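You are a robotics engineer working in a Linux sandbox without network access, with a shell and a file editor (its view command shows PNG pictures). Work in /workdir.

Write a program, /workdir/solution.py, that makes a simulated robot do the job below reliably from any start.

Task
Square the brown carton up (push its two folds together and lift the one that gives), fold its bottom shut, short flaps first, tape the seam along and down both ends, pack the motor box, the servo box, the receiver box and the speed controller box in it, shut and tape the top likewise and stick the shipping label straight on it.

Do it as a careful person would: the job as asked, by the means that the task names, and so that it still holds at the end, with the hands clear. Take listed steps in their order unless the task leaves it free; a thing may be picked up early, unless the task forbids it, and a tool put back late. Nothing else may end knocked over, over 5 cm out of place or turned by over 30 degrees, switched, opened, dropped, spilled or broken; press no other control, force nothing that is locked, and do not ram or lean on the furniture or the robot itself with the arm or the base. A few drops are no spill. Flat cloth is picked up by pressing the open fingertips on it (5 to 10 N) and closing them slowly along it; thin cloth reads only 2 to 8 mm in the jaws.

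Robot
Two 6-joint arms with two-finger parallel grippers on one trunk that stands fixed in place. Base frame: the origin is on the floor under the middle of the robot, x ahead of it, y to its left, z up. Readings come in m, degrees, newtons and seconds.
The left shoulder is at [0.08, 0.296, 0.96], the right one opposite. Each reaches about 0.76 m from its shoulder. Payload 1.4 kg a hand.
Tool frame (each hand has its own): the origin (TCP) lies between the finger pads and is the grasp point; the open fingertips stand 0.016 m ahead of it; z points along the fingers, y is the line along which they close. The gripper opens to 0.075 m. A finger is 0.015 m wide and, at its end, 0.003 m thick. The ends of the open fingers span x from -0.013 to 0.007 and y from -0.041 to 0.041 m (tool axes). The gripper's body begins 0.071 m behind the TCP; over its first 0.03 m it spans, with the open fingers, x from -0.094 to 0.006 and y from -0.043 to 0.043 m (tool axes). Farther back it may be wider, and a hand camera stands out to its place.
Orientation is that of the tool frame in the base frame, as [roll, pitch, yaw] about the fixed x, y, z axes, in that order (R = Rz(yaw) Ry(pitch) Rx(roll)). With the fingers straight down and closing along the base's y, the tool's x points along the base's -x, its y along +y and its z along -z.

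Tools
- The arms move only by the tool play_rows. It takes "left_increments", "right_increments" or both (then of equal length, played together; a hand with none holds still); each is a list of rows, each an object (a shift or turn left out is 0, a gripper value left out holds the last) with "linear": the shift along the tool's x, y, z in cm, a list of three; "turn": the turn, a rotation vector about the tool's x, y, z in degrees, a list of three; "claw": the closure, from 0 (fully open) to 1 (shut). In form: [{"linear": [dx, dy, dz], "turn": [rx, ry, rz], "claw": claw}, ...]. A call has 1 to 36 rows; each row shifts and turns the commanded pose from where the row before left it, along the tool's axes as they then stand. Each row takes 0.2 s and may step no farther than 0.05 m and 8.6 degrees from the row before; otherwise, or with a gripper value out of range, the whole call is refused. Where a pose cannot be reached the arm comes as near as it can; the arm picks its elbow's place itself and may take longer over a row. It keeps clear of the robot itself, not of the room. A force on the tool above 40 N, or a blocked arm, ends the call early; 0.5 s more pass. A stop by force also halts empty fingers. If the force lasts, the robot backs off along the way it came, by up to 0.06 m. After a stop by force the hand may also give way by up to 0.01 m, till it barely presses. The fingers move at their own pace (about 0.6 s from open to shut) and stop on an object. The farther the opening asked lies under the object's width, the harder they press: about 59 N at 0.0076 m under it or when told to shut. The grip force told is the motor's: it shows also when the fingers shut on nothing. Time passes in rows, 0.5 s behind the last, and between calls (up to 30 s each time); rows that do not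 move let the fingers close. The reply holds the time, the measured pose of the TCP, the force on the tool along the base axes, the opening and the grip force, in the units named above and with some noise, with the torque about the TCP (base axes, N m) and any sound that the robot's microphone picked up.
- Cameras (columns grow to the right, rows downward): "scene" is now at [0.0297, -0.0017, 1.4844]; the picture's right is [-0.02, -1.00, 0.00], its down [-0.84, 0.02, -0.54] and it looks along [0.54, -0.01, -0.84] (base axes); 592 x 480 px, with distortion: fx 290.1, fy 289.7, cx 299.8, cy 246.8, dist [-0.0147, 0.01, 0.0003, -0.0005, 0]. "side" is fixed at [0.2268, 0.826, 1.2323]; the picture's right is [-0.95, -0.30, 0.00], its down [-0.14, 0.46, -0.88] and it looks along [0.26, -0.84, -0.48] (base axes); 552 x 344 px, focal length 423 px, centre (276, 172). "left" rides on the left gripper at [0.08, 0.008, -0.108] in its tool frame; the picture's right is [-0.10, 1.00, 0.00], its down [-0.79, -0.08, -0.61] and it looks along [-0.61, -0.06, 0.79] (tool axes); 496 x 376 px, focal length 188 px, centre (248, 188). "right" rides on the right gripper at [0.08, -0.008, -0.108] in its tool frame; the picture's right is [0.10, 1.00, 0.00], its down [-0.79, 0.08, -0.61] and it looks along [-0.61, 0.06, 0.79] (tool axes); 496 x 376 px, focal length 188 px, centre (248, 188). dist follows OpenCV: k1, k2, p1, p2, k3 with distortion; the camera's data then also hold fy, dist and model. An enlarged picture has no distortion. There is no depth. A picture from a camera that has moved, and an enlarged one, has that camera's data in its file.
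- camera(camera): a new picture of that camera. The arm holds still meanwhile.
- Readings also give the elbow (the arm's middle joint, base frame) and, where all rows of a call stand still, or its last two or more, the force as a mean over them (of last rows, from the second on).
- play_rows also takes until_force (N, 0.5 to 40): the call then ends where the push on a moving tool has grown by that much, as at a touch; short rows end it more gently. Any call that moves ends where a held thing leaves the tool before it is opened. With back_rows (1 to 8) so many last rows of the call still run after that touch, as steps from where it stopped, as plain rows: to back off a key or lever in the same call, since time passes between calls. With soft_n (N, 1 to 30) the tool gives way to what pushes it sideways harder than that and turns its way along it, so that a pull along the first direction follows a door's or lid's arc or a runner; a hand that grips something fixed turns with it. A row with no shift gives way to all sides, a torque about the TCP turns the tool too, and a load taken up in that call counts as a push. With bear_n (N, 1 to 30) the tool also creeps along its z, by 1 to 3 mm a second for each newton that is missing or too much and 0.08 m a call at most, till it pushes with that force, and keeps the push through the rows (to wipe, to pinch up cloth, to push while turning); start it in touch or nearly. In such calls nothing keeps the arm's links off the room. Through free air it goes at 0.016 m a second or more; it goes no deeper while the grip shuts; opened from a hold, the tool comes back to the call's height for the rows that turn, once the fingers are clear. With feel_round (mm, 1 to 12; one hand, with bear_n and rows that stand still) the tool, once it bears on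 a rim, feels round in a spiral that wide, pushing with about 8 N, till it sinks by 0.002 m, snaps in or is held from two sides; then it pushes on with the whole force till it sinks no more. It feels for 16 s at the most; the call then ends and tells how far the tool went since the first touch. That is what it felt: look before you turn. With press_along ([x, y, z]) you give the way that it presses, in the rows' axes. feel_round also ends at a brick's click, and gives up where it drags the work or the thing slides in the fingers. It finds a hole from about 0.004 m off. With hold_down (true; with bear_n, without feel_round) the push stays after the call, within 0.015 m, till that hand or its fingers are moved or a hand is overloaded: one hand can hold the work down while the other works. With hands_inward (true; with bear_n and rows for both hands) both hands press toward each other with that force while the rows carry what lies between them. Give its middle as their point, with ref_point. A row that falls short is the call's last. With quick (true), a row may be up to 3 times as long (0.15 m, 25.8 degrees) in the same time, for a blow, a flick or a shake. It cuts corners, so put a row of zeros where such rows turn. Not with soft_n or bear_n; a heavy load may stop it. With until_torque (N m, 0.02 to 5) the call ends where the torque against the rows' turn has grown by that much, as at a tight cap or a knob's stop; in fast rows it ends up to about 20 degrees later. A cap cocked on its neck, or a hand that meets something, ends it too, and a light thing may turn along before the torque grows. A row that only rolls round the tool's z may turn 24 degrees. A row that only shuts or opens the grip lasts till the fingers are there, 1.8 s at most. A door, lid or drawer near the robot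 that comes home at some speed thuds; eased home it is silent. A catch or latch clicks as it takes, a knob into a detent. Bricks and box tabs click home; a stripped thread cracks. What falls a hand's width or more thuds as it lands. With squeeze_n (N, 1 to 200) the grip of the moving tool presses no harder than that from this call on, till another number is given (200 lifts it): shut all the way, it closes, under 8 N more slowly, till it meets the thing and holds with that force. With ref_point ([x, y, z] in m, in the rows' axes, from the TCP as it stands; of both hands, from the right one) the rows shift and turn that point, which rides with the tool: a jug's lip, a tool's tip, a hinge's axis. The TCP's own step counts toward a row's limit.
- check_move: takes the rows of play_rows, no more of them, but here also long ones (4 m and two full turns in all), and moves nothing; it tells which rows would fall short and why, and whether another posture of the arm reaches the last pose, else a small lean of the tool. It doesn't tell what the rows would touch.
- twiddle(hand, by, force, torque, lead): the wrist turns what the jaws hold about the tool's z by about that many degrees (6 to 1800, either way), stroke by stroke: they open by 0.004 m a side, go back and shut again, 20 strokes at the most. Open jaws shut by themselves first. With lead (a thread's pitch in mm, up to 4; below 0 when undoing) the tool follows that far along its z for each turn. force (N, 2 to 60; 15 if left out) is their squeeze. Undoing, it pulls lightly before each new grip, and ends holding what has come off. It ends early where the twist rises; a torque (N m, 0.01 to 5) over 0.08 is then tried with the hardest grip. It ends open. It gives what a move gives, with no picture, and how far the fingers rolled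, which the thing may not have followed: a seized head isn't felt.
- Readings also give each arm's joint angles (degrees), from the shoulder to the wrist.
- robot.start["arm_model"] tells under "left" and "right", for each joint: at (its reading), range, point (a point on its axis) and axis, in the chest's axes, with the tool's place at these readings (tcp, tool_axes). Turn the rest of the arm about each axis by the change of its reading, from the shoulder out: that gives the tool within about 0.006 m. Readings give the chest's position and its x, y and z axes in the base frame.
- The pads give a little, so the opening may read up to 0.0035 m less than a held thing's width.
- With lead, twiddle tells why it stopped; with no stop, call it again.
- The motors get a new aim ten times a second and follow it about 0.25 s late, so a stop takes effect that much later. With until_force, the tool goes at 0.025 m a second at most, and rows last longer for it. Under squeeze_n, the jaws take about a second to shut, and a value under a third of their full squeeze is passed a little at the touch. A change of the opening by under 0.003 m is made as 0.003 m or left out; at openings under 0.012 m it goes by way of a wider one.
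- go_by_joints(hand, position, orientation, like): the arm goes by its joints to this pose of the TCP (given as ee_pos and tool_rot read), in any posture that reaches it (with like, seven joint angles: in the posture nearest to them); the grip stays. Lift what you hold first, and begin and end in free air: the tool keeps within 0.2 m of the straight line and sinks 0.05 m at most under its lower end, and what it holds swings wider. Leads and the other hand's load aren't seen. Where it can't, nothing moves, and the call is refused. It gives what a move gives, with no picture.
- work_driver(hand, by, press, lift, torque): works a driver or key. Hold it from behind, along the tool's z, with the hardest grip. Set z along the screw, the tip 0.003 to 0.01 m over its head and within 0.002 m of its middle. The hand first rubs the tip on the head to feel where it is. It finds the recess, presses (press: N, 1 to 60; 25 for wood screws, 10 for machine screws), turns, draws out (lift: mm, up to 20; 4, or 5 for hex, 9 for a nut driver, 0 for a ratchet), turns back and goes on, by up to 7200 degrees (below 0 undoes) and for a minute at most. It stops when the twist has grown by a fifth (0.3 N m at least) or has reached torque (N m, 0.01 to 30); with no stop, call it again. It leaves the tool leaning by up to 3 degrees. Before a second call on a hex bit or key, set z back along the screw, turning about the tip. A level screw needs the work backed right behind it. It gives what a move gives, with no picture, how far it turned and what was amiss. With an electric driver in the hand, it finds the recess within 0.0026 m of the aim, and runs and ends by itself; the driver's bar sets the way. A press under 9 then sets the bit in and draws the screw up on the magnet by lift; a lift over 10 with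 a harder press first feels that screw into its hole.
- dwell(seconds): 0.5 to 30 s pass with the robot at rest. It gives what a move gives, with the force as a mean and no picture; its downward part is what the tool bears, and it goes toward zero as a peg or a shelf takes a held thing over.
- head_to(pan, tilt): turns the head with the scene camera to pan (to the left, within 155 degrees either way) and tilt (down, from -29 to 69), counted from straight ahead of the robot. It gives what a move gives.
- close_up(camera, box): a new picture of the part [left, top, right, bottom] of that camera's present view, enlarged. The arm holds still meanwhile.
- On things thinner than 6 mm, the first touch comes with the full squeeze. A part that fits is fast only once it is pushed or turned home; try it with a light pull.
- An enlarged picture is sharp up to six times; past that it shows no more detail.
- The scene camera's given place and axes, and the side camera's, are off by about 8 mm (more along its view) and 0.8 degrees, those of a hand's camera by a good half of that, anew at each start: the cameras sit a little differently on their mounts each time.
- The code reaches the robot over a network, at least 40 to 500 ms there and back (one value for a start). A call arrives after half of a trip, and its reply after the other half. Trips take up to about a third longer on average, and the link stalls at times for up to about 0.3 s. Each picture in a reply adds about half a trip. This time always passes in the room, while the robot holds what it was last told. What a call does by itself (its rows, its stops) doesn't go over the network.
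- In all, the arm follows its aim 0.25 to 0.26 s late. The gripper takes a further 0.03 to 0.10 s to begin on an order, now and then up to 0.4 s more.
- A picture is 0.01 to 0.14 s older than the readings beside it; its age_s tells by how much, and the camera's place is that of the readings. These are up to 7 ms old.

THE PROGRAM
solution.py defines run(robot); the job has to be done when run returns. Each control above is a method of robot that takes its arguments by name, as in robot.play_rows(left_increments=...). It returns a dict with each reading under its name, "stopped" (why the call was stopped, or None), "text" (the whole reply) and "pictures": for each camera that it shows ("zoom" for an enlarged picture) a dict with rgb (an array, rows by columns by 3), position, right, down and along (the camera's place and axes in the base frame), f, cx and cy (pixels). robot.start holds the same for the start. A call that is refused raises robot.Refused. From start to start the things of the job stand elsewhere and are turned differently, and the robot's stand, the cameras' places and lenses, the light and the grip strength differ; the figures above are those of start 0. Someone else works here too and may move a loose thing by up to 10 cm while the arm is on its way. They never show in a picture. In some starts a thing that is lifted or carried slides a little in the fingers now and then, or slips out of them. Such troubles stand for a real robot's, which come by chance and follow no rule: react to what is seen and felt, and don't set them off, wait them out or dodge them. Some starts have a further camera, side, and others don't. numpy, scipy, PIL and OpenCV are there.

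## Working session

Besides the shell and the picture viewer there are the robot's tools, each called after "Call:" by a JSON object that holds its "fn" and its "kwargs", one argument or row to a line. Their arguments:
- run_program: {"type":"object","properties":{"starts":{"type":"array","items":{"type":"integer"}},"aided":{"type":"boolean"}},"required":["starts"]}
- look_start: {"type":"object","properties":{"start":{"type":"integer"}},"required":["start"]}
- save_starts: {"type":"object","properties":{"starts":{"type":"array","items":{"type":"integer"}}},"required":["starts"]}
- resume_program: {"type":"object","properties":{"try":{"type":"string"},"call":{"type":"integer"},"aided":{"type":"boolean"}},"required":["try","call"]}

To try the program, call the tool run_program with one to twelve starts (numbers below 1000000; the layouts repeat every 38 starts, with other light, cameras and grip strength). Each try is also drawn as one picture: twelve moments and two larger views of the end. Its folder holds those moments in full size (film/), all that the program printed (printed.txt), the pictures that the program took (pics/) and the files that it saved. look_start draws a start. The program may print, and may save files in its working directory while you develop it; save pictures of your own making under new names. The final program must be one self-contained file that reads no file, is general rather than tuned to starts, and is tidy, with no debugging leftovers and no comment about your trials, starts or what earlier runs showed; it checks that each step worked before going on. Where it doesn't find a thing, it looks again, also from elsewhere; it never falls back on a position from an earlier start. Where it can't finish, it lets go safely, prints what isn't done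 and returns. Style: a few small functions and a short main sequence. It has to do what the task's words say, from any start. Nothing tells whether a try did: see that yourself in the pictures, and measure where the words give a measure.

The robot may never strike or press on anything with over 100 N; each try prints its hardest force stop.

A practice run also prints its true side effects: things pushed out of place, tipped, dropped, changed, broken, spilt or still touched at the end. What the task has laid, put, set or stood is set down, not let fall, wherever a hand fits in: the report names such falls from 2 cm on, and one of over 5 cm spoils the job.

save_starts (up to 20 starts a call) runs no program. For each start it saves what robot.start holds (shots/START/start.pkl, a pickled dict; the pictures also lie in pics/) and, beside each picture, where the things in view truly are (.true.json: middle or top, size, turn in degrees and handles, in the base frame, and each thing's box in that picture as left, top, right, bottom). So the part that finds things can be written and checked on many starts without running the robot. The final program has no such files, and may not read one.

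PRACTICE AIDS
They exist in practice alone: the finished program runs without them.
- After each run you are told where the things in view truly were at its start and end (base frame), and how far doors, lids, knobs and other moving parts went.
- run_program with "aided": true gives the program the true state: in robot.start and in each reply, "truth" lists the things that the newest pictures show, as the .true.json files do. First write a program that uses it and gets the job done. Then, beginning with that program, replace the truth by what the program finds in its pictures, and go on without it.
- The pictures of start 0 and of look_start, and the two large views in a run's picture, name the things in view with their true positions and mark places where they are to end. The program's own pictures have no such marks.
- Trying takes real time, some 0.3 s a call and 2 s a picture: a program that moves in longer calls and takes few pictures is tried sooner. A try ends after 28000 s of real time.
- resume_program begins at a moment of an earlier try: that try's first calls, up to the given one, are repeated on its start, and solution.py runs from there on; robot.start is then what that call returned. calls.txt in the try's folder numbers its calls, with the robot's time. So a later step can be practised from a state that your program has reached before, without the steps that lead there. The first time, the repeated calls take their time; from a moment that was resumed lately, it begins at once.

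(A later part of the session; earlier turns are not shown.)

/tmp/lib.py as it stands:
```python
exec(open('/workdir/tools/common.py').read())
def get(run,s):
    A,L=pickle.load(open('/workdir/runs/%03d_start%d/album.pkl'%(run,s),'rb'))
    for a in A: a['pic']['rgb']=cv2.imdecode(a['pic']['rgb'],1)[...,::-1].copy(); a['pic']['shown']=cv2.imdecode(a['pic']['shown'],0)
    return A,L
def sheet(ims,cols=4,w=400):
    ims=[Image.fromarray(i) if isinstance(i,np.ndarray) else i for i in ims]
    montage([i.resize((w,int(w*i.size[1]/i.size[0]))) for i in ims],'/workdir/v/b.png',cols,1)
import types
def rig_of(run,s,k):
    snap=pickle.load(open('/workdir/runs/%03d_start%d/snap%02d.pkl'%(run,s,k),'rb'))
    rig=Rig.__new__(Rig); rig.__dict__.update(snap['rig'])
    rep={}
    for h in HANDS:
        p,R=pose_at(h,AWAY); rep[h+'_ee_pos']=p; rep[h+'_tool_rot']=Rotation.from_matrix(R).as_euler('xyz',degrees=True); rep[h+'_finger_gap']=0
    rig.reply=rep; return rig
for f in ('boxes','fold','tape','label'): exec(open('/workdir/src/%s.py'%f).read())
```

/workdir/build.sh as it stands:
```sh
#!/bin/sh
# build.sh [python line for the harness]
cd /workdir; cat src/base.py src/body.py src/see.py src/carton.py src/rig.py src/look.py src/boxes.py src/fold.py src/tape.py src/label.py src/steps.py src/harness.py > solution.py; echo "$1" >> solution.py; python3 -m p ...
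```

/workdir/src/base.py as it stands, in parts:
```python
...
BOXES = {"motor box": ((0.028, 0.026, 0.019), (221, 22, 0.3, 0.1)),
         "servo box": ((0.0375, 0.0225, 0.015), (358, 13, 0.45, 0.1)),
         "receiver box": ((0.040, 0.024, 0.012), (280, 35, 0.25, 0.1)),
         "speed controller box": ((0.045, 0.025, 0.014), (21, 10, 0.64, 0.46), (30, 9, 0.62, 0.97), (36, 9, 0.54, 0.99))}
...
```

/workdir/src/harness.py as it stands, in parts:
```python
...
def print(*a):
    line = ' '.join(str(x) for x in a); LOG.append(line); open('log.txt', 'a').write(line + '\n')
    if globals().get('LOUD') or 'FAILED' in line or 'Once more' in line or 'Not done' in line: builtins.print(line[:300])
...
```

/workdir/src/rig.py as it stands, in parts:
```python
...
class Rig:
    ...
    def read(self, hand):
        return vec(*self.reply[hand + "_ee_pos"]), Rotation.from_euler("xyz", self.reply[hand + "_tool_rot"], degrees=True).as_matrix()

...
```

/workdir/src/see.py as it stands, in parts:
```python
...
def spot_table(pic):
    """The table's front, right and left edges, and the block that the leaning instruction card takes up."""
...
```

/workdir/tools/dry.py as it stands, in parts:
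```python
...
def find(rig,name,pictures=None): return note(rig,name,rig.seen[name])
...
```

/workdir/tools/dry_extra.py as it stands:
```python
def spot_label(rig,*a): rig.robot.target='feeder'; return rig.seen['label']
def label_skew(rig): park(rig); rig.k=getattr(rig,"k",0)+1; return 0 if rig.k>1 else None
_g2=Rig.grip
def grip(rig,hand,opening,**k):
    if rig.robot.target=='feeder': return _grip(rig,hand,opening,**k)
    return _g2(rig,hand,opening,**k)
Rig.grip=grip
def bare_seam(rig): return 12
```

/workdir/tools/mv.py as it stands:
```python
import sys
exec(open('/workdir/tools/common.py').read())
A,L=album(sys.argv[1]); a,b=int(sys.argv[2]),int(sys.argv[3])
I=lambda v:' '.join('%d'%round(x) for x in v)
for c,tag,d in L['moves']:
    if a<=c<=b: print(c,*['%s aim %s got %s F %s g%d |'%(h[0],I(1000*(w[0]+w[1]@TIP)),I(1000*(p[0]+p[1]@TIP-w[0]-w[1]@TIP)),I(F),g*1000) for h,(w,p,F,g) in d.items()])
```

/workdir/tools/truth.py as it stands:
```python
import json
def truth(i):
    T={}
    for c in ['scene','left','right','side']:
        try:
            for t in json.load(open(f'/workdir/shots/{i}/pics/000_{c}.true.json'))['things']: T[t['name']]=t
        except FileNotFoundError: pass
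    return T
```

```bash
cd /workdir; python3 tools/mv.py 129_start28 345 356; for s in 23 24 25 26 27 29 30 34 35; do c=$(grep -m1 "carton r180" runs/129_start$s/log.txt | sed 's/ *#\([0-9]*\).*/\1/'); grep -m1 "carton r180" runs/129_start$s/log.txt; python3 tools/mv.py 129_start$s $((c+7)) $((c+8)); grep -m1 "carton r270" runs/129_start$s/log.txt; done; grep -c "" runs/129_start28/calls.txt; sed -n 350,354p runs/129_start28/calls.txt
```

```text
347 r aim 413 -123 823 got 4 -3 1 F 6 0 -1 g0 |
348 l aim 387 165 824 got -3 -3 1 F 0 0 2 g0 |
350 l aim 389 115 826 got -2 12 -14 F 1 10 -1 g0 | r aim 402 -66 826 got 13 -19 -12 F 0 -10 1 g0 |
351 l aim 384 113 842 got -2 12 -15 F -6 9 0 g0 | r aim 396 -68 842 got 15 -19 -10 F 8 -9 -3 g0 |
352 l aim 388 138 816 got -5 -28 -6 F 2 0 0 g0 | r aim 388 -138 816 got 4 26 -4 F 1 0 0 g0 |
353 l aim 376 137 837 got 0 -1 0 F 1 -1 -2 g0 |
354 r aim 384 -140 839 got 0 -1 -2 F 1 1 -4 g0 |
355 l aim 82 546 1004 got 4 0 1 F 1 2 -1 g0 |
356 r aim 82 -546 1004 got 0 1 -2 F 0 0 -2 g0 |
   #393 carton r180 431 24 96 90 |  s0.16 err -2 -1 0 0 ?
400 l aim 388 138 816 got -1 1 1 F 1 -1 -2 g0 | r aim 388 -138 816 got 0 4 -4 F 1 1 0 g0 |
401 l aim 82 546 1004 got 2 -1 3 F 0 4 3 g0 |
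   #403 carton r270 376 0 94 90 |  s0.11 err -2 0 0 0 ?
   #401 carton r180 432 28 95 90 |  s0.14 err 0 1 0 0 ?
408 l aim 388 138 816 got -3 2 -1 F 2 -1 -2 g0 | r aim 388 -138 816 got 2 -2 1 F 0 2 -4 g0 |
409 l aim 82 546 1004 got -2 2 0 F 0 1 -2 g0 |
   #411 carton r270 370 -2 94 92 |  s0.10 err -3 -2 0 0 ?
   #396 carton r180 433 29 96 92 |  s0.14 err 2 0 0 0 ?
403 l aim 388 138 816 got -1 1 0 F 0 -1 -2 g0 | r aim 388 -138 816 got 2 -1 -1 F 1 0 -2 g0 |
404 l aim 82 546 1004 got 0 2 0 F 0 2 0 g0 |
   #406 carton r270 373 -1 95 92 |  s0.09 err 2 1 0 0 ?
   #352 carton r180 431 27 94 90 |  s0.18 err 1 1 0 0 ?
359 l aim 388 138 816 got -1 1 -1 F -1 0 -2 g0 | r aim 388 -138 816 got -2 -2 0 F 4 1 -2 g0 |
360 l aim 82 546 1004 got 0 1 2 F 0 0 -1 g0 |
   #362 carton r270 373 -1 91 90 |  s0.09 err 1 0 0 -1 ?
   #399 carton r180 429 28 96 90 |  s0.13 err 1 0 0 1 ?
406 l aim 388 138 816 got -4 1 2 F 2 0 -3 g0 | r aim 388 -138 816 got -3 3 0 F -1 0 -2 g0 |
407 l aim 82 546 1004 got -1 2 4 F 0 -1 -2 g0 |
   #409 carton r270 368 -1 95 92 |  s0.11 err -2 -1 -1 1 ?
   #389 carton r180 435 25 96 90 |  s0.16 err 1 -2 0 1 ?
396 l aim 388 138 816 got 0 -1 1 F -2 -1 -1 g0 | r aim 388 -138 816 got -3 3 -5 F 0 1 -2 g0 |
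397 l aim 82 546 1004 got -1 2 0 F 1 0 -4 g0 |
   #400 carton r270 375 -1 94 90 |  s0.11 err -1 -2 0 0 ?
   #367 carton r180 432 29 94 92 |  s0.15 err 2 0 0 0 ?
374 l aim 388 138 816 got 0 2 0 F 1 -1 -3 g0 | r aim 388 -138 816 got -1 -1 -1 F 2 0 -3 g0 |
375 l aim 82 546 1004 got 2 0 1 F 0 0 -3 g0 |
   #377 carton r270 372 -1 93 92 |  s0.09 err 0 -2 0 0 ?
   #411 carton r180 436 29 96 92 |  s0.15 err 0 1 0 -1 ?
418 l aim 388 138 816 got -1 0 -1 F 2 0 -2 g0 | r aim 388 -138 816 got 1 0 -4 F -3 2 0 g0 |
419 l aim 82 546 1004 got -1 1 2 F 1 0 -4 g0 |
   #421 carton r270 378 -2 96 92 |  s0.09 err 0 1 0 1 ?
   #350 carton r180 432 27 95 90 |  s0.15 err 2 0 0 0 ?
357 l aim 388 138 816 got -3 -3 -1 F 1 -1 -3 g0 | r aim 388 -138 816 got 0 3 1 F 0 1 -2 g0 |
358 l aim 82 546 1004 got -2 2 4 F 1 -4 -3 g0 |
   #360 carton r270 372 -2 93 90 |  s0.11 err -2 1 0 0 ?
659
350 862.1 s play_rows
351 863.6 s play_rows
352 870.4 s play_rows
353 871.8 s play_rows
354 873.1 s play_rows
```

```bash
cd /workdir; python3 tools/dry.py 3 33 2>&1 | cut -c1-200; cat > /tmp/t7.py <<'E'
import os
exec(open('/tmp/lib.py').read())
A,L=get(129,33)
rig=rig_of(129,27,1); P={a['call']:a['pic'] for a in A}
t=spot_table(P[65]); rig.things['card']=[t[1]]
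other_views=lambda rig: iter([])
for n in ('tape gun','label',*BOXES):
    for pics in ([P[63],P[62],P[64]],):
        print(n,find(rig,n,pics)[0].round(3))
E
python3 /tmp/t7.py; ./build.sh "ROLLS=1"
```

```text
3 calls 350 cpu 11 3 tape_seam:arms -5(start_strip/roll_tape) tape_seam:arms -7(start_strip/roll_tape)
33 calls 369 cpu 12 4 tape_seam:arms -4(start_strip/roll_tape) tape_seam:arms -6(start_strip/roll_tape)
tape gun [0.696 0.541 0.749]
label [0.653 0.421 0.795]
motor box [ 0.389 -0.213  0.739]
servo box [ 0.554 -0.118  0.735]
receiver box [ 0.409 -0.287  0.732]
speed controller box [ 0.637 -0.234  0.734]
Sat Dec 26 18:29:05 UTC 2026
```

Call:
{"fn": "run_program", "kwargs": {
  "starts": [33,50,57,70,74,75,27,69,55,39,41,43],
  "aided": true
}}

```text
start 33: the program ran to its end; ended at 1900 s after 764 calls; force stops 0; side effects: none; picture: runs/133_start33/film.png
truly, at the start (base frame, m): brown carton middle [0.525, 0.235, 0.722], turned -90.0 degrees; motor box middle [0.389, -0.21, 0.739], turned -178.0 degrees; brown carton inside top [0.48, 0.235, 0.798], turned -90.0 degrees; servo box middle [0.558, -0.118, 0.735], turned -70.0 degrees; receiver box middle [0.409, -0.285, 0.732], turned 15.0 degrees; speed controller box middle [0.642, -0.234, 0.734], turned -103.0 degrees; shipping label middle [0.66, 0.43, 0.795], turned -90.0 degrees; brown carton left bottom flap middle [0.44, 0.265, 0.728], turned to 0.0 degrees (shut 90.0, open 0.0); brown carton front bottom flap middle [0.436, 0.235, 0.722], turned to 0.0 degrees (shut 90.0, open 0.0); brown carton back bottom flap middle [0.436, 0.085, 0.731], turned to 0.0 degrees (shut 90.0, open 0.0); brown carton left wall middle [0.525, 0.265, 0.728], turned to 2.0 degrees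 (shut 90.0, open 0.0); brown carton right bottom flap middle [0.44, 0.055, 0.724], turned to -0.0 degrees (shut 90.0, open 0.0); hexacopter third motor middle [0.562, -0.669, 1.048], turned to -0.0 degrees (shut 0.0, open 360.0); brown carton back wall middle [0.525, 0.085, 0.731], turned to 178.0 degrees (shut 90.0, open 0.0); brown carton right wall middle [0.525, 0.055, 0.724], turned to 2.0 degrees (shut 90.0, open 0.0); brown carton left top flap middle [0.61, 0.265, 0.728], turned to 0.0 degrees (shut 90.0, open 0.0)
truly, at the end (base frame, m): brown carton middle [0.489, -0.022, 0.772], turned -148.0 degrees; motor box middle [0.448, 0.01, 0.745], turned -147.0 degrees; brown carton inside top [0.448, 0.043, 0.728], turned -148.0 degrees; servo box middle [0.514, 0.048, 0.742], turned 34.0 degrees; receiver box middle [0.388, 0.043, 0.739], turned 34.0 degrees; speed controller box middle [0.473, 0.094, 0.741], turned -148.0 degrees; shipping label middle [0.427, 0.057, 0.825], turned -59.0 degrees
truly, parts that move: brown carton left bottom flap turns from 90 (shut) to 0 (open) degrees: 0 at the start, -0.4 to 144.5 on the way, 89.7 at the end; brown carton front bottom flap turns from 90 (shut) to 0 (open) degrees: 0 at the start, 0 to 90.4 on the way, 90 at the end; brown carton back bottom flap turns from 90 (shut) to 0 (open) degrees: 0 at the start, -3.2 to 90.4 on the way, 90 at the end; brown carton left wall turns from 90 (shut) to 0 (open) degrees: 2 at the start, 2 to 135 on the way, 90 at the end; brown carton right bottom flap turns from 90 (shut) to 0 (open) degrees: -0 at the start, -0.4 to 143.8 on the way, 89.7 at the end; hexacopter third motor turns from 0 (shut) to 360 (open) degrees: -0 at the start, -0 to -0 on the way, -0 at the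 end; brown carton back wall turns from 90 (shut) to 0 (open) degrees: 178 at the start, 45 to 178 on the way, 90 at the end; brown carton right wall turns from 90 (shut) to 0 (open) degrees: 2 at the start, 2 to 135 on the way, 90 at the end
Once more, since the right hand cannot reach [ 0.55 -0.03  1.04].

start 50: the program ran to its end; ended at 1279 s after 420 calls; force stops 0; side effects: none; picture: runs/133_start50/film.png
truly, at the start (base frame, m): brown carton middle [0.475, 0.285, 0.722], turned -90.0 degrees; motor box middle [0.344, -0.174, 0.739], turned -65.0 degrees; brown carton inside top [0.43, 0.285, 0.798], turned -90.0 degrees; servo box middle [0.511, -0.241, 0.735], turned 115.0 degrees; receiver box middle [0.432, -0.211, 0.732], turned -96.0 degrees; speed controller box middle [0.505, -0.089, 0.734], turned 131.0 degrees; shipping label middle [0.61, 0.48, 0.795], turned -90.0 degrees; brown carton left bottom flap middle [0.39, 0.315, 0.728], turned to 0.0 degrees (shut 90.0, open 0.0); brown carton front bottom flap middle [0.386, 0.285, 0.722], turned to 0.0 degrees (shut 90.0, open 0.0); brown carton left wall middle [0.475, 0.315, 0.728], turned to 2.0 degrees (shut 90.0, open 0.0); brown carton back bottom flap middle [0.386, 0.135, 0.731], turned to 0.0 degrees (shut 90.0, open 0.0); brown carton left top flap middle [0.56, 0.315, 0.728], turned to 0.0 degrees (shut 90.0, open 0.0); hexacopter third motor middle [0.512, -0.619, 1.048], turned to -0.0 degrees (shut 0.0, open 360.0); brown carton front top flap middle [0.564, 0.285, 0.722], turned to 0.0 degrees (shut 90.0, open 0.0); brown carton back wall middle [0.475, 0.135, 0.731], turned to 178.0 degrees (shut 90.0, open 0.0); brown carton right bottom flap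 middle [0.39, 0.105, 0.724], turned to -0.0 degrees (shut 90.0, open 0.0)
truly, at the end (base frame, m): brown carton middle [0.376, -0.138, 0.722], turned 90.0 degrees; motor box middle [0.364, -0.343, 0.739], turned 21.0 degrees; brown carton inside top [0.42, -0.138, 0.798], turned 90.0 degrees; servo box middle [0.471, -0.326, 0.735], turned 176.0 degrees; receiver box middle [0.575, -0.345, 0.732], turned 147.0 degrees; speed controller box middle [0.565, -0.259, 0.734], turned -93.0 degrees; shipping label middle [0.61, 0.48, 0.795], turned -90.0 degrees; hexacopter third motor middle [0.512, -0.619, 1.048], turned to -0.0 degrees (shut 0.0, open 360.0)
truly, parts that move: brown carton left bottom flap turns from 90 (shut) to 0 (open) degrees: 0 at the start, 0 to 0 on the way, 0 at the end; brown carton front bottom flap turns from 90 (shut) to 0 (open) degrees: 0 at the start, 0 to 0.2 on the way, 0.2 at the end; brown carton left wall turns from 90 (shut) to 0 (open) degrees: 2 at the start, 2 to 2 on the way, 2 at the end; brown carton back bottom flap turns from 90 (shut) to 0 (open) degrees: 0 at the start, 0 to 0.5 on the way, 0.4 at the end; brown carton left top flap turns from 90 (shut) to 0 (open) degrees: 0 at the start, -0.1 to 0.4 on the way, 0.2 at the end; hexacopter third motor turns from 0 (shut) to 360 (open) degrees: -0 at the start, -0 to -0 on the way, -0 at the end; brown carton front top flap turns from 90 (shut) to 0 (open) degrees: 0 at the start, 0 to 0.5 on the way, 0.2 at the end; brown carton back wall turns from 90 (shut) to 0 (open) degrees: 178 at the start, 178 to 178 on the way, 178 at the end
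Once more, since the servo box is not in the fingers.
FAILED in square_up call 420 File "solution.py", line 2098, in run | File "solution.py", line 1307, in square_up | File "solution.py", line 996, in persist | raise Trouble(what) | <run_path>.Trouble: the carton does not square up

start 57: the program ran to its end; ended at 1711 s after 669 calls; force stops 0; side effects: none; picture: runs/133_start57/film.png
truly, at the start (base frame, m): motor box middle [0.502, -0.391, 0.739], turned 152.0 degrees; brown carton inside top [0.43, 0.135, 0.798], turned -90.0 degrees; servo box middle [0.644, -0.156, 0.735], turned -67.0 degrees; receiver box middle [0.577, -0.298, 0.732], turned -26.0 degrees; speed controller box middle [0.414, -0.396, 0.734], turned 88.0 degrees; shipping label middle [0.61, 0.33, 0.795], turned -90.0 degrees; brown carton right bottom flap middle [0.39, -0.045, 0.724], turned to -0.0 degrees (shut 90.0, open 0.0); brown carton back bottom flap middle [0.386, -0.015, 0.731], turned to 0.0 degrees (shut 90.0, open 0.0); brown carton right wall middle [0.475, -0.045, 0.724], turned to 2.0 degrees (shut 90.0, open 0.0); brown carton back wall middle [0.475, -0.015, 0.731], turned to 178.0 degrees (shut 90.0, open 0.0); red tape gun middle [0.509, 0.484, 0.749], turned 10.0 degrees; brown carton right top flap middle [0.56, -0.045, 0.724], turned to -0.0 degrees (shut 90.0, open 0.0); brown carton back top flap middle [0.564, -0.015, 0.731], turned to 0.0 degrees (shut 90.0, open 0.0); brown carton front bottom flap middle [0.386, 0.135, 0.722], turned to 0.0 degrees (shut 90.0, open 0.0); brown carton left bottom flap middle [0.39, 0.165, 0.728], turned to 0.0 degrees (shut 90.0, open 0.0)
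truly, at the end (base frame, m): brown carton middle [0.482, 0.021, 0.772], turned -144.0 degrees; motor box middle [0.445, 0.049, 0.745], turned -144.0 degrees; brown carton inside top [0.437, 0.083, 0.728], turned -144.0 degrees; servo box middle [0.504, 0.09, 0.742], turned 35.0 degrees; receiver box middle [0.379, 0.081, 0.739], turned 36.0 degrees; speed controller box middle [0.463, 0.139, 0.741], turned 38.0 degrees; shipping label middle [0.417, 0.096, 0.825], turned -55.0 degrees
truly, parts that move: brown carton right bottom flap turns from 90 (shut) to 0 (open) degrees: -0 at the start, -0 to 143.9 on the way, 89.7 at the end; brown carton back bottom flap turns from 90 (shut) to 0 (open) degrees: 0 at the start, -1.5 to 90.3 on the way, 90 at the end; brown carton right wall turns from 90 (shut) to 0 (open) degrees: 2 at the start, 2 to 135 on the way, 90.4 at the end; brown carton back wall turns from 90 (shut) to 0 (open) degrees: 178 at the start, 45 to 178 on the way, 89.6 at the end; brown carton right top flap turns from 90 (shut) to 0 (open) degrees: -0 at the start, -109.9 to 138.3 on the way, 90 at the end; brown carton back top flap turns from 90 (shut) to 0 (open) degrees: 0 at the start, -34.1 to 90.3 on the way, 90.3 at the end; brown carton front bottom flap turns from 90 (shut) to 0 (open) degrees: 0 at the start, -1.5 to 90.3 on the way, 90 at the end; brown carton left bottom flap turns from 90 (shut) to 0 (open) degrees: 0 at the start, 0 to 144.5 on the way, 89.7 at the end
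Once more, since the right arm was stopped on its way.

start 70: the program ran to its end; ended at 1750 s after 640 calls; force stops 0; side effects: none; picture: runs/133_start70/film.png
truly, at the start (base frame, m): brown carton middle [0.525, 0.135, 0.722], turned -90.0 degrees; motor box middle [0.408, -0.312, 0.739], turned 15.0 degrees; brown carton inside top [0.48, 0.135, 0.798], turned -90.0 degrees; servo box middle [0.665, -0.29, 0.735], turned -96.0 degrees; receiver box middle [0.534, -0.333, 0.732], turned -133.0 degrees; speed controller box middle [0.722, 0.002, 0.734], turned 6.0 degrees; shipping label middle [0.66, 0.33, 0.795], turned -90.0 degrees; hexacopter third motor middle [0.562, -0.769, 1.048], turned to -0.0 degrees (shut 0.0, open 360.0); red tape gun middle [0.559, 0.484, 0.749], turned 10.0 degrees
truly, at the end (base frame, m): brown carton middle [0.497, -0.009, 0.772], turned -143.0 degrees; motor box middle [0.458, 0.016, 0.745], turned 37.0 degrees; brown carton inside top [0.451, 0.052, 0.728], turned -143.0 degrees; servo box middle [0.521, 0.061, 0.742], turned -143.0 degrees; receiver box middle [0.393, 0.049, 0.739], turned -143.0 degrees; speed controller box middle [0.474, 0.102, 0.741], turned 38.0 degrees; shipping label middle [0.43, 0.047, 0.825], turned -53.0 degrees
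truly, parts that move: hexacopter third motor turns from 0 (shut) to 360 (open) degrees: -0 at the start, -0 to -0 on the way, -0 at the end; brown carton left bottom flap turns from 90 (shut) to 0 (open) degrees: 0 at the start, 0 to 144 on the way, 89.7 at the end; brown carton front bottom flap turns from 90 (shut) to 0 (open) degrees: 0 at the start, -1.5 to 90.3 on the way, 90 at the end; brown carton left wall turns from 90 (shut) to 0 (open) degrees: 2 at the start, 2 to 135 on the way, 89.8 at the end; brown carton back bottom flap turns from 90 (shut) to 0 (open) degrees: 0 at the start, -1.5 to 90.3 on the way, 90 at the end; brown carton left top flap turns from 90 (shut) to 0 (open) degrees: 0 at the start, -110.7 to 135.6 on the way, 90 at the end; brown carton back wall turns from 90 (shut) to 0 (open) degrees: 178 at the start, 45 to 178 on the way, 90.2 at the end; brown carton front top flap turns from 90 (shut) to 0 (open) degrees: 0 at the start, -16.9 to 90.3 on the way, 90 at the end

start 74: the program ran to its end; ended at 1769 s after 633 calls; force stops 0; side effects: none; picture: runs/133_start74/film.png
truly, at the start (base frame, m): motor box middle [0.392, -0.369, 0.739], turned 77.0 degrees; brown carton inside top [0.377, 0.117, 0.798], turned -74.0 degrees; servo box middle [0.636, -0.216, 0.735], turned -166.0 degrees; receiver box middle [0.542, -0.346, 0.732], turned 113.0 degrees; speed controller box middle [0.442, -0.214, 0.734], turned 119.0 degrees; shipping label middle [0.626, 0.315, 0.795], turned -87.0 degrees; brown carton left bottom flap middle [0.33, 0.135, 0.728], turned to 0.0 degrees (shut 90.0, open 0.0); brown carton front bottom flap middle [0.334, 0.105, 0.722], turned to 0.0 degrees (shut 90.0,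 open 0.0); brown carton back bottom flap middle [0.375, -0.039, 0.731], turned to 0.0 degrees (shut 90.0, open 0.0); brown carton right bottom flap middle [0.387, -0.067, 0.724], turned to -0.0 degrees (shut 90.0, open 0.0); brown carton left wall middle [0.412, 0.158, 0.728], turned to 2.0 degrees (shut 90.0, open 0.0); brown carton right wall middle [0.469, -0.044, 0.724], turned to 2.0 degrees (shut 90.0, open 0.0); brown carton back wall middle [0.461, -0.015, 0.731], turned to 178.0 degrees (shut 90.0, open 0.0); brown carton left top flap middle [0.493, 0.181, 0.728], turned to 0.0 degrees (shut 90.0, open 0.0); brown carton front top flap middle [0.505, 0.154, 0.722], turned to 0.0 degrees (shut 90.0, open 0.0); brown carton back top flap middle [0.546, 0.009, 0.731], turned to 0.0 degrees (shut 90.0, open 0.0)
truly, at the end (base frame, m): brown carton middle [0.481, 0.012, 0.772], turned -146.0 degrees; motor box middle [0.438, 0.041, 0.745], turned 34.0 degrees; brown carton inside top [0.438, 0.076, 0.728], turned -146.0 degrees; servo box middle [0.503, 0.081, 0.742], turned -146.0 degrees; receiver box middle [0.38, 0.075, 0.739], turned 34.0 degrees; speed controller box middle [0.462, 0.127, 0.741], turned -146.0 degrees; shipping label middle [0.415, 0.086, 0.825], turned -55.0 degrees
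truly, parts that move: brown carton left bottom flap turns from 90 (shut) to 0 (open) degrees: 0 at the start, 0 to 143.6 on the way, 89.7 at the end; brown carton front bottom flap turns from 90 (shut) to 0 (open) degrees: 0 at the start, -1.5 to 90.3 on the way, 90 at the end; brown carton back bottom flap turns from 90 (shut) to 0 (open) degrees: 0 at the start, -1.5 to 90.3 on the way, 90 at the end; brown carton right bottom flap turns from 90 (shut) to 0 (open) degrees: -0 at the start, -0 to 147.2 on the way, 89.7 at the end; brown carton left wall turns from 90 (shut) to 0 (open) degrees: 2 at the start, 2 to 135 on the way, 89.9 at the end; brown carton right wall turns from 90 (shut) to 0 (open) degrees: 2 at the start, 2 to 135 on the way, 89.9 at the end; brown carton back wall turns from 90 (shut) to 0 (open) degrees: 178 at the start, 45 to 178 on the way, 90.1 at the end; brown carton left top flap turns from 90 (shut) to 0 (open) degrees: 0 at the start, -105.6 to 138.3 on the way, 90 at the end
Once more, since the left arm was stopped on its way.

start 75: the program ran to its end; ended at 1683 s after 572 calls; force stops 0; side effects: none; picture: runs/133_start75/film.png
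truly, at the start (base frame, m): brown carton middle [0.339, 0.091, 0.722], turned -56.0 degrees; motor box middle [0.547, -0.364, 0.739], turned 53.0 degrees; brown carton inside top [0.302, 0.067, 0.798], turned -56.0 degrees; servo box middle [0.279, -0.166, 0.735], turned 17.0 degrees; receiver box middle [0.381, -0.291, 0.732], turned -99.0 degrees; speed controller box middle [0.488, -0.205, 0.734], turned 33.0 degrees; shipping label middle [0.529, 0.313, 0.795], turned -101.0 degrees; brown carton left bottom flap middle [0.251, 0.069, 0.728], turned to 0.0 degrees (shut 90.0, open 0.0); brown carton front bottom flap middle [0.265, 0.042, 0.722], turned to 0.0 degrees (shut 90.0, open 0.0); brown carton left wall middle [0.322, 0.116, 0.728], turned to 2.0 degrees (shut 90.0, open 0.0); brown carton left top flap middle [0.393, 0.164, 0.728], turned to 0.0 degrees (shut 90.0, open 0.0); brown carton back bottom flap middle [0.348, -0.083, 0.731], turned to 0.0 degrees (shut 90.0, open 0.0); brown carton front top flap middle [0.413, 0.141, 0.722], turned to 0.0 degrees (shut 90.0, open 0.0); brown carton back wall middle [0.422, -0.033, 0.731], turned to 178.0 degrees (shut 90.0, open 0.0); brown carton right bottom flap middle [0.368, -0.105, 0.724], turned to -0.0 degrees (shut 90.0, open 0.0); brown carton back top flap middle [0.496, 0.016, 0.731], turned to 0.0 degrees (shut 90.0, open 0.0)
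truly, at the end (base frame, m): brown carton middle [0.421, 0.181, 0.846], turned -149.0 degrees; motor box middle [0.547, -0.364, 0.739], turned 53.0 degrees; brown carton inside top [0.461, 0.115, 0.891], turned -149.0 degrees; servo box middle [0.35, -0.37, 0.735], turned -14.0 degrees; receiver box middle [0.454, -0.37, 0.732], turned 110.0 degrees; speed controller box middle [0.369, -0.442, 0.734], turned 5.0 degrees; shipping label middle [0.529, 0.313, 0.795], turned -102.0 degrees; brown carton left bottom flap middle [0.519, 0.151, 0.893], turned to 90.0 degrees (shut 90.0, open 0.0); brown carton left wall middle [0.552, 0.171, 0.846], turned to 89.8 degrees (shut 90.0, open 0.0); brown carton front bottom flap middle [0.441, 0.148, 0.897], turned to 90.2 degrees (shut 90.0, open 0.0); brown carton back bottom flap middle [0.481, 0.082, 0.897], turned to 90.3 degrees (shut 90.0, open 0.0); label feeder middle [0.555, 0.307, 0.757], turned -102.0 degrees; brown carton left top flap middle [0.552, 0.17, 0.762], turned to 0.9 degrees (shut 90.0, open 0.0); brown carton back wall middle [0.5, 0.049, 0.846], turned to 90.2 degrees (shut 90.0, open 0.0); brown carton right bottom flap middle [0.402, 0.08, 0.893], turned to 90.0 degrees (shut 90.0, open 0.0); brown carton front top flap middle [0.421, 0.181, 0.758], turned to -0.4 degrees (shut 90.0, open 0.0)
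truly, parts that move: brown carton left bottom flap turns from 90 (shut) to 0 (open) degrees: 0 at the start, 0 to 144.3 on the way, 90 at the end; brown carton front bottom flap turns from 90 (shut) to 0 (open) degrees: 0 at the start, -1.5 to 90.3 on the way, 90.2 at the end; brown carton left wall turns from 90 (shut) to 0 (open) degrees: 2 at the start, 2 to 135.1 on the way, 89.8 at the end; brown carton left top flap turns from 90 (shut) to 0 (open) degrees: 0 at the start, 0 to 10.9 on the way, 0.9 at the end; brown carton back bottom flap turns from 90 (shut) to 0 (open) degrees: 0 at the start, -1.5 to 90.4 on the way, 90.3 at the end; brown carton front top flap turns from 90 (shut) to 0 (open) degrees: 0 at the start, -1.1 to 3.9 on the way, -0.4 at the end; brown carton back wall turns from 90 (shut) to 0 (open) degrees: 178 at the start, 45 to 178 on the way, 90.2 at the end; brown carton right bottom flap turns from 90 (shut) to 0 (open) degrees: -0 at the start, -0 to 142.6 on the way, 90 at the end
Once more, since the left hand cannot reach [0.58 0.2  0.9 ].
Once more, since the left hand cannot reach [0.58 0.2  0.9 ].
Once more, since the left hand cannot reach [0.58 0.2  0.9 ].
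Once more, since the left hand cannot reach [0.58 0.2  0.9 ].
Once more, since the carton does not come to its place.
FAILED in tape_seam call 572 File "solution.py", line 2098, in run | File "solution.py", line 1822, in tape_seam | File "solution.py", line 996, in persist | raise Trouble(what) | <run_path>.Trouble: the tape does not hold

start 27: the program ran to its end; ended at 1896 s after 736 calls; force stops 0; side effects: none; picture: runs/133_start27/film.png
truly, at the start (base frame, m): brown carton middle [0.509, 0.205, 0.722], turned -105.0 degrees; motor box middle [0.42, -0.202, 0.739], turned -159.0 degrees; brown carton inside top [0.466, 0.217, 0.798], turned -105.0 degrees; servo box middle [0.564, -0.308, 0.735], turned 39.0 degrees; receiver box middle [0.441, -0.101, 0.732], turned -82.0 degrees; speed controller box middle [0.612, -0.115, 0.734], turned -89.0 degrees; shipping label middle [0.569, 0.401, 0.795], turned -91.0 degrees; brown carton left bottom flap middle [0.435, 0.256, 0.728], turned to 0.0 degrees (shut 90.0, open 0.0); brown carton front bottom flap middle [0.423, 0.228, 0.722], turned to 0.0 degrees (shut 90.0, open 0.0); brown carton back bottom flap middle [0.383, 0.084, 0.731], turned to 0.0 degrees (shut 90.0, open 0.0); brown carton left wall middle [0.517, 0.234, 0.728], turned to 2.0 degrees (shut 90.0, open 0.0); brown carton right bottom flap middle [0.379, 0.054, 0.724], turned to -0.0 degrees (shut 90.0, open 0.0); brown carton back wall middle [0.469, 0.06, 0.731], turned to 178.0 degrees (shut 90.0, open 0.0); brown carton right wall middle [0.461, 0.031, 0.724], turned to 2.0 degrees (shut 90.0, open 0.0); brown carton left top flap middle [0.599, 0.211, 0.728], turned to 0.0 degrees (shut 90.0, open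 0.0); brown carton front top flap middle [0.594, 0.181, 0.722], turned to 0.0 degrees (shut 90.0, open 0.0)
truly, at the end (base frame, m): brown carton middle [0.48, 0.014, 0.772], turned -147.0 degrees; motor box middle [0.442, 0.044, 0.745], turned -146.0 degrees; brown carton inside top [0.437, 0.078, 0.728], turned -147.0 degrees; servo box middle [0.507, 0.085, 0.742], turned 31.0 degrees; receiver box middle [0.382, 0.078, 0.739], turned -145.0 degrees; speed controller box middle [0.463, 0.13, 0.741], turned 35.0 degrees; shipping label middle [0.42, 0.096, 0.825], turned -56.0 degrees
truly, parts that move: brown carton left bottom flap turns from 90 (shut) to 0 (open) degrees: 0 at the start, -0.1 to 145 on the way, 89.7 at the end; brown carton front bottom flap turns from 90 (shut) to 0 (open) degrees: 0 at the start, 0 to 90.3 on the way, 90 at the end; brown carton back bottom flap turns from 90 (shut) to 0 (open) degrees: 0 at the start, -0.4 to 90.3 on the way, 90 at the end; brown carton left wall turns from 90 (shut) to 0 (open) degrees: 2 at the start, 2 to 135 on the way, 90.5 at the end; brown carton right bottom flap turns from 90 (shut) to 0 (open) degrees: -0 at the start, -0.7 to 144.4 on the way, 89.7 at the end; brown carton back wall turns from 90 (shut) to 0 (open) degrees: 178 at the start, 45 to 178 on the way, 89.5 at the end; brown carton right wall turns from 90 (shut) to 0 (open) degrees: 2 at the start, 2 to 92.4 on the way, 90.5 at the end; brown carton left top flap turns from 90 (shut) to 0 (open) degrees: 0 at the start, -106.9 to 140.6 on the way, 90 at the end
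Once more, since the right arm was stopped on its way.

start 69: the program ran to its end; ended at 1675 s after 674 calls; force stops 0; side effects: none; picture: runs/133_start69/film.png
truly, at the start (base frame, m): brown carton middle [0.537, 0.28, 0.722], turned -72.0 degrees; motor box middle [0.629, 0.001, 0.739], turned -37.0 degrees; brown carton inside top [0.495, 0.266, 0.798], turned -72.0 degrees; servo box middle [0.46, -0.043, 0.735], turned -88.0 degrees; receiver box middle [0.577, -0.343, 0.732], turned 99.0 degrees; speed controller box middle [0.527, -0.149, 0.734], turned 148.0 degrees; shipping label middle [0.683, 0.368, 0.795], turned -84.0 degrees; hexacopter third motor middle [0.562, -0.719, 1.048], turned to -0.0 degrees (shut 0.0, open 360.0); brown carton left bottom flap middle [0.447, 0.282, 0.728], turned to 0.0 degrees (shut 90.0, open 0.0); red tape gun middle [0.548, 0.518, 0.749], turned 1.0 degrees
truly, at the end (base frame, m): brown carton middle [0.526, 0.011, 0.772], turned -133.0 degrees; motor box middle [0.49, 0.036, 0.744], turned 46.0 degrees; brown carton inside top [0.47, 0.064, 0.728], turned -133.0 degrees; servo box middle [0.535, 0.092, 0.742], turned 43.0 degrees; receiver box middle [0.421, 0.054, 0.739], turned 47.0 degrees; speed controller box middle [0.489, 0.129, 0.741], turned -134.0 degrees; shipping label middle [0.465, 0.078, 0.825], turned -43.0 degrees
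truly, parts that move: hexacopter third motor turns from 0 (shut) to 360 (open) degrees: -0 at the start, -0 to -0 on the way, -0 at the end; brown carton left bottom flap turns from 90 (shut) to 0 (open) degrees: 0 at the start, -0.8 to 143.7 on the way, 89.7 at the end; brown carton back bottom flap turns from 90 (shut) to 0 (open) degrees: 0 at the start, -0.8 to 90.3 on the way, 90 at the end; brown carton right bottom flap turns from 90 (shut) to 0 (open) degrees: -0 at the start, -0.2 to 142.7 on the way, 89.7 at the end; brown carton back wall turns from 90 (shut) to 0 (open) degrees: 178 at the start, 45 to 178 on the way, 87.6 at the end; brown carton front bottom flap turns from 90 (shut) to 0 (open) degrees: 0 at the start, 0 to 90.3 on the way, 90 at the end; brown carton left wall turns from 90 (shut) to 0 (open) degrees: 2 at the start, 2 to 135 on the way, 92.4 at the end; brown carton back top flap turns from 90 (shut) to 0 (open) degrees: 0 at the start, -30.3 to 90.3 on the way, 90.3 at the end

start 55: the program ran to its end; ended at 1253 s after 486 calls; force stops 0; side effects: none; picture: runs/133_start55/film.png
truly, at the start (base frame, m): brown carton middle [0.473, 0.007, 0.722], turned -80.0 degrees; motor box middle [0.577, -0.337, 0.739], turned -8.0 degrees; brown carton inside top [0.429, 0.0, 0.798], turned -80.0 degrees; servo box middle [0.404, -0.349, 0.735], turned -104.0 degrees; receiver box middle [0.496, -0.348, 0.732], turned 93.0 degrees; speed controller box middle [0.395, -0.457, 0.734], turned -178.0 degrees; shipping label middle [0.588, 0.27, 0.795], turned -89.0 degrees; brown carton back bottom flap middle [0.411, -0.156, 0.731], turned to 0.0 degrees (shut 90.0, open 0.0); brown carton right bottom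 flap middle [0.42, -0.185, 0.724], turned to -0.0 degrees (shut 90.0, open 0.0); brown carton back wall middle [0.499, -0.141, 0.731], turned to 178.0 degrees (shut 90.0, open 0.0); brown carton right wall middle [0.504, -0.171, 0.724], turned to 2.0 degrees (shut 90.0, open 0.0); brown carton front bottom flap middle [0.386, -0.008, 0.722], turned to 0.0 degrees (shut 90.0, open 0.0); brown carton left bottom flap middle [0.385, 0.022, 0.728], turned to 0.0 degrees (shut 90.0, open 0.0); red tape gun middle [0.518, 0.459, 0.749], turned -8.0 degrees; brown carton right top flap middle [0.587, -0.156, 0.724], turned to -0.0 degrees (shut 90.0, open 0.0); brown carton back top flap middle [0.586, -0.126, 0.731], turned to 0.0 degrees (shut 90.0, open 0.0)
truly, at the end (base frame, m): brown carton middle [0.46, -0.006, 0.772], turned -88.0 degrees; motor box middle [0.577, -0.337, 0.739], turned -8.0 degrees; brown carton inside top [0.383, -0.009, 0.728], turned -88.0 degrees; servo box middle [0.29, -0.343, 0.735], turned 140.0 degrees; receiver box middle [0.294, -0.455, 0.732], turned 118.0 degrees; speed controller box middle [0.355, 0.041, 0.741], turned -90.0 degrees; shipping label middle [0.588, 0.27, 0.795], turned -89.0 degrees; brown carton front top flap middle [0.466, -0.006, 0.861], turned to -9.7 degrees (shut 90.0, open 0.0); brown carton back top flap middle [0.297, -0.008, 0.86], turned to -13.9 degrees (shut 90.0, open 0.0); brown carton left top flap middle [0.379, 0.133, 0.839], turned to -59.3 degrees (shut 90.0, open 0.0); brown carton right top flap middle [0.386, -0.148, 0.836], turned to -64.2 degrees (shut 90.0, open 0.0); brown carton back wall middle [0.306, -0.007, 0.772], turned to 88.8 degrees (shut 90.0, open 0.0); brown carton left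 wall middle [0.38, 0.1, 0.772], turned to 91.2 degrees (shut 90.0, open 0.0); brown carton right wall middle [0.386, -0.114, 0.772], turned to 91.2 degrees (shut 90.0, open 0.0); brown carton front bottom flap middle [0.421, -0.008, 0.722], turned to 90.2 degrees (shut 90.0, open 0.0); brown carton left bottom flap middle [0.38, 0.062, 0.726], turned to 89.9 degrees (shut 90.0, open 0.0)
truly, parts that move: brown carton back bottom flap turns from 90 (shut) to 0 (open) degrees: 0 at the start, -0.5 to 90.3 on the way, 90 at the end; brown carton right bottom flap turns from 90 (shut) to 0 (open) degrees: -0 at the start, -0.2 to 144 on the way, 89.9 at the end; brown carton back wall turns from 90 (shut) to 0 (open) degrees: 178 at the start, 45 to 178 on the way, 88.8 at the end; brown carton right wall turns from 90 (shut) to 0 (open) degrees: 2 at the start, 2 to 135 on the way, 91.2 at the end; brown carton front bottom flap turns from 90 (shut) to 0 (open) degrees: 0 at the start, 0 to 90.3 on the way, 90.2 at the end; brown carton left bottom flap turns from 90 (shut) to 0 (open) degrees: 0 at the start, -0.3 to 143.8 on the way, 89.9 at the end; brown carton right top flap turns from 90 (shut) to 0 (open) degrees: -0 at the start, -112.9 to -0 on the way, -64.2 at the end; brown carton back top flap turns from 90 (shut) to 0 (open) degrees: 0 at the start, -30.7 to 4.7 on the way, -13.9 at the end
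Once more, since a hand was stopped.
Once more, since a hand was stopped.
Once more, since a hand was stopped.
Once more, since a hand was stopped.
FAILED in pack call 486 File "solution.py", line 2098, in run | File "solution.py", line 1889, in pack | File "solution.py", line 996, in persist | raise Trouble(what) | <run_path>.Trouble: the servo box does not get into the carton

start 39: the program ran to its end; ended at 450 s after 239 calls; force stops 0; side effects: none; picture: runs/133_start39/film.png
truly, at the start (base frame, m): brown carton middle [0.482, 0.095, 0.722], turned -60.0 degrees; motor box middle [0.394, -0.186, 0.739], turned 21.0 degrees; brown carton inside top [0.443, 0.072, 0.798], turned -60.0 degrees; servo box middle [0.595, -0.183, 0.735], turned 65.0 degrees; receiver box middle [0.707, -0.149, 0.732], turned 125.0 degrees; speed controller box middle [0.504, -0.313, 0.734], turned 29.0 degrees; shipping label middle [0.672, 0.355, 0.795], turned -110.0 degrees; brown carton left bottom flap middle [0.393, 0.078, 0.728], turned to 0.0 degrees (shut 90.0, open 0.0); brown carton front bottom flap middle [0.405, 0.05, 0.722], turned to 0.0 degrees (shut 90.0, open 0.0); brown carton left wall middle [0.467, 0.121, 0.728], turned to 2.0 degrees (shut 90.0, open 0.0); hexacopter third motor middle [0.562, -0.719, 1.048], turned to -0.0 degrees (shut 0.0, open 360.0); brown carton left top flap middle [0.54, 0.163, 0.728], turned to 0.0 degrees (shut 90.0, open 0.0); brown carton front top flap middle [0.558, 0.139, 0.722], turned to 0.0 degrees (shut 90.0, open 0.0); brown carton back bottom flap middle [0.48, -0.08, 0.731], turned to 0.0 degrees (shut 90.0, open 0.0); brown carton back wall middle [0.557, -0.035, 0.731], turned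 to 178.0 degrees (shut 90.0, open 0.0); brown carton right bottom flap middle [0.499, -0.104, 0.724], turned to -0.0 degrees (shut 90.0, open 0.0)
truly, at the end (base frame, m): brown carton middle [0.385, 0.036, 0.846], turned -90.0 degrees; motor box middle [0.407, -0.362, 0.739], turned -10.0 degrees; brown carton inside top [0.461, 0.036, 0.891], turned -90.0 degrees; servo box middle [0.409, -0.438, 0.735], turned -21.0 degrees; receiver box middle [0.635, -0.345, 0.732], turned 112.0 degrees; speed controller box middle [0.55, -0.381, 0.734], turned 24.0 degrees; shipping label middle [0.672, 0.355, 0.795], turned -110.0 degrees; brown carton back bottom flap middle [0.537, 0.024, 0.935], turned to 0.6 degrees (shut 90.0, open 0.0); brown carton back wall middle [0.538, 0.024, 0.846], turned to 94.7 degrees (shut 90.0, open 0.0); brown carton right bottom flap middle [0.461, -0.077, 0.931], turned to 0.0 degrees (shut 90.0, open 0.0); brown carton left bottom flap middle [0.462, 0.137, 0.931], turned to -0.0 degrees (shut 90.0, open 0.0); brown carton front bottom flap middle [0.385, 0.036, 0.935], turned to 1.0 degrees (shut 90.0, open 0.0); brown carton right wall middle [0.461, -0.077, 0.846], turned to 85.3 degrees (shut 90.0, open 0.0); brown carton left wall middle [0.462, 0.137, 0.846], turned to 85.3 degrees (shut 90.0, open 0.0); brown carton back top flap middle [0.538, 0.024, 0.758], turned to 0.1 degrees (shut 90.0, open 0.0); brown carton right top flap middle [0.461, -0.077, 0.762], turned to 0.0 degrees (shut 90.0, open 0.0)
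truly, parts that move: brown carton left bottom flap turns from 90 (shut) to 0 (open) degrees: 0 at the start, 0 to 0 on the way, -0 at the end; brown carton front bottom flap turns from 90 (shut) to 0 (open) degrees: 0 at the start, 0 to 1 on the way, 1 at the end; brown carton left wall turns from 90 (shut) to 0 (open) degrees: 2 at the start, 2 to 135 on the way, 85.3 at the end; hexacopter third motor turns from 0 (shut) to 360 (open) degrees: -0 at the start, -0 to -0 on the way, -0 at the end; brown carton left top flap turns from 90 (shut) to 0 (open) degrees: 0 at the start, 0 to 0 on the way, -0 at the end; brown carton front top flap turns from 90 (shut) to 0 (open) degrees: 0 at the start, 0 to 0.1 on the way, 0.1 at the end; brown carton back bottom flap turns from 90 (shut) to 0 (open) degrees: 0 at the start, 0 to 1.2 on the way, 0.6 at the end; brown carton back wall turns from 90 (shut) to 0 (open) degrees: 178 at the start, 45 to 178 on the way, 94.7 at the end
Once more, since the left hand cannot reach [0.53 0.08 1.  ].
FAILED in stand_up call 239 File "solution.py", line 2081, in move | File "solution.py", line 677, in move | File "solution.py", line 661, in order | raise Trouble("the %s hand cannot reach %s" % (hand, pose[0].round(2))) | <run_path>.Trouble: the left hand cannot reach [0.54 0.05 1.  ]

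start 41: the program ran to its end; ended at 1731 s after 662 calls; force stops 0; side effects: none; picture: runs/133_start41/film.png
truly, at the start (base frame, m): brown carton middle [0.387, 0.126, 0.722], turned -92.0 degrees; motor box middle [0.471, -0.307, 0.739], turned 123.0 degrees; brown carton inside top [0.342, 0.128, 0.798], turned -92.0 degrees; servo box middle [0.343, -0.164, 0.735], turned 8.0 degrees; receiver box middle [0.608, -0.124, 0.732], turned 57.0 degrees; speed controller box middle [0.339, -0.407, 0.734], turned -52.0 degrees; shipping label middle [0.576, 0.314, 0.795], turned -93.0 degrees; brown carton left bottom flap middle [0.303, 0.159, 0.728], turned to 0.0 degrees (shut 90.0, open 0.0); brown carton front bottom flap middle [0.298, 0.129, 0.722], turned to 0.0 degrees (shut 90.0, open 0.0); hexacopter third motor middle [0.462, -0.769, 1.048], turned to -0.0 degrees (shut 0.0, open 360.0); brown carton left wall middle [0.388, 0.156, 0.728], turned to 2.0 degrees (shut 90.0, open 0.0); brown carton back bottom flap middle [0.292, -0.021, 0.731], turned to 0.0 degrees (shut 90.0, open 0.0); brown carton left top flap middle [0.473, 0.153, 0.728], turned to 0.0 degrees (shut 90.0, open 0.0); brown carton back wall middle [0.381, -0.024, 0.731], turned to 178.0 degrees (shut 90.0, open 0.0); brown carton front top flap middle [0.476, 0.123, 0.722], turned to 0.0 degrees (shut 90.0, open 0.0); brown carton right wall middle [0.38, -0.054, 0.724], turned to 2.0 degrees (shut 90.0, open 0.0)
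truly, at the end (base frame, m): brown carton middle [0.491, 0.009, 0.772], turned -145.0 degrees; motor box middle [0.453, 0.038, 0.745], turned -146.0 degrees; brown carton inside top [0.447, 0.072, 0.728], turned -145.0 degrees; servo box middle [0.518, 0.078, 0.742], turned 36.0 degrees; receiver box middle [0.39, 0.069, 0.739], turned 35.0 degrees; speed controller box middle [0.474, 0.124, 0.741], turned 36.0 degrees; shipping label middle [0.426, 0.081, 0.825], turned -55.0 degrees; hexacopter third motor middle [0.462, -0.769, 1.048], turned to -0.0 degrees (shut 0.0, open 360.0)
truly, parts that move: brown carton left bottom flap turns from 90 (shut) to 0 (open) degrees: 0 at the start, 0 to 145.4 on the way, 89.7 at the end; brown carton front bottom flap turns from 90 (shut) to 0 (open) degrees: 0 at the start, -1.5 to 90.3 on the way, 90 at the end; hexacopter third motor turns from 0 (shut) to 360 (open) degrees: -0 at the start, -0 to -0 on the way, -0 at the end; brown carton left wall turns from 90 (shut) to 0 (open) degrees: 2 at the start, 2 to 135 on the way, 90 at the end; brown carton back bottom flap turns from 90 (shut) to 0 (open) degrees: 0 at the start, -1.5 to 90.3 on the way, 90 at the end; brown carton left top flap turns from 90 (shut) to 0 (open) degrees: 0 at the start, -104.4 to 137.4 on the way, 90 at the end; brown carton back wall turns from 90 (shut) to 0 (open) degrees: 178 at the start, 45 to 178 on the way, 90 at the end; brown carton front top flap turns from 90 (shut) to 0 (open) degrees: 0 at the start, -22.1 to 90.3 on the way, 90.2 at the end

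start 43: the program ran to its end; ended at 465 s after 392 calls; force stops 0; side effects: none; picture: runs/133_start43/film.png
truly, at the start (base frame, m): brown carton middle [0.375, 0.185, 0.722], turned -90.0 degrees; motor box middle [0.511, -0.213, 0.739], turned -3.0 degrees; brown carton inside top [0.33, 0.185, 0.798], turned -90.0 degrees; servo box middle [0.253, -0.158, 0.735], turned 134.0 degrees; receiver box middle [0.382, -0.158, 0.732], turned 101.0 degrees; speed controller box middle [0.446, -0.342, 0.734], turned 11.0 degrees; shipping label middle [0.51, 0.38, 0.795], turned -90.0 degrees; brown carton left bottom flap middle [0.29, 0.215, 0.728], turned to 0.0 degrees (shut 90.0, open 0.0); brown carton front bottom flap middle [0.286, 0.185, 0.722], turned to 0.0 degrees (shut 90.0, open 0.0); brown carton left wall middle [0.375, 0.215, 0.728], turned to 2.0 degrees (shut 90.0, open 0.0); brown carton back bottom flap middle [0.286, 0.035, 0.731], turned to 0.0 degrees (shut 90.0, open 0.0); hexacopter third motor middle [0.412, -0.719, 1.048], turned to -0.0 degrees (shut 0.0, open 360.0); brown carton back wall middle [0.375, 0.035, 0.731], turned to 178.0 degrees (shut 90.0, open 0.0); brown carton left top flap middle [0.46, 0.215, 0.728], turned to 0.0 degrees (shut 90.0, open 0.0); brown carton right bottom flap middle [0.29, 0.005, 0.724], turned to -0.0 degrees (shut 90.0, open 0.0); brown carton front top flap middle [0.464, 0.185, 0.722], turned to 0.0 degrees (shut 90.0, open 0.0)
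truly, at the end (base frame, m): brown carton middle [0.375, 0.185, 0.722], turned -90.0 degrees; motor box middle [0.357, -0.388, 0.739], turned -77.0 degrees; brown carton inside top [0.33, 0.185, 0.798], turned -90.0 degrees; servo box middle [0.266, -0.366, 0.735], turned 130.0 degrees; receiver box middle [0.465, -0.416, 0.732], turned 13.0 degrees; speed controller box middle [0.541, -0.344, 0.734], turned -35.0 degrees; shipping label middle [0.51, 0.38, 0.795], turned -90.0 degrees; hexacopter third motor middle [0.412, -0.719, 1.048], turned to -0.0 degrees (shut 0.0, open 360.0); red tape gun middle [0.409, 0.534, 0.749], turned 10.0 degrees
truly, parts that move: brown carton left bottom flap turns from 90 (shut) to 0 (open) degrees: 0 at the start, 0 to 0 on the way, 0 at the end; brown carton front bottom flap turns from 90 (shut) to 0 (open) degrees: 0 at the start, 0 to 0 on the way, 0 at the end; brown carton left wall turns from 90 (shut) to 0 (open) degrees: 2 at the start, 2 to 2 on the way, 2 at the end; brown carton back bottom flap turns from 90 (shut) to 0 (open) degrees: 0 at the start, 0 to 0 on the way, 0 at the end; hexacopter third motor turns from 0 (shut) to 360 (open) degrees: -0 at the start, -0 to -0 on the way, -0 at the end; brown carton back wall turns from 90 (shut) to 0 (open) degrees: 178 at the start, 178 to 178 on the way, 178 at the end; brown carton left top flap turns from 90 (shut) to 0 (open) degrees: 0 at the start, 0 to 0 on the way, 0 at the end; brown carton right bottom flap turns from 90 (shut) to 0 (open) degrees: -0 at the start, -0 to -0 on the way, -0 at the end
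FAILED in clear_table call 392 File "solution.py", line 2098, in run | File "solution.py", line 1175, in clear_table | File "solution.py", line 996, in persist | raise Trouble(what) | <run_path>.Trouble: there is no room for the carton
```

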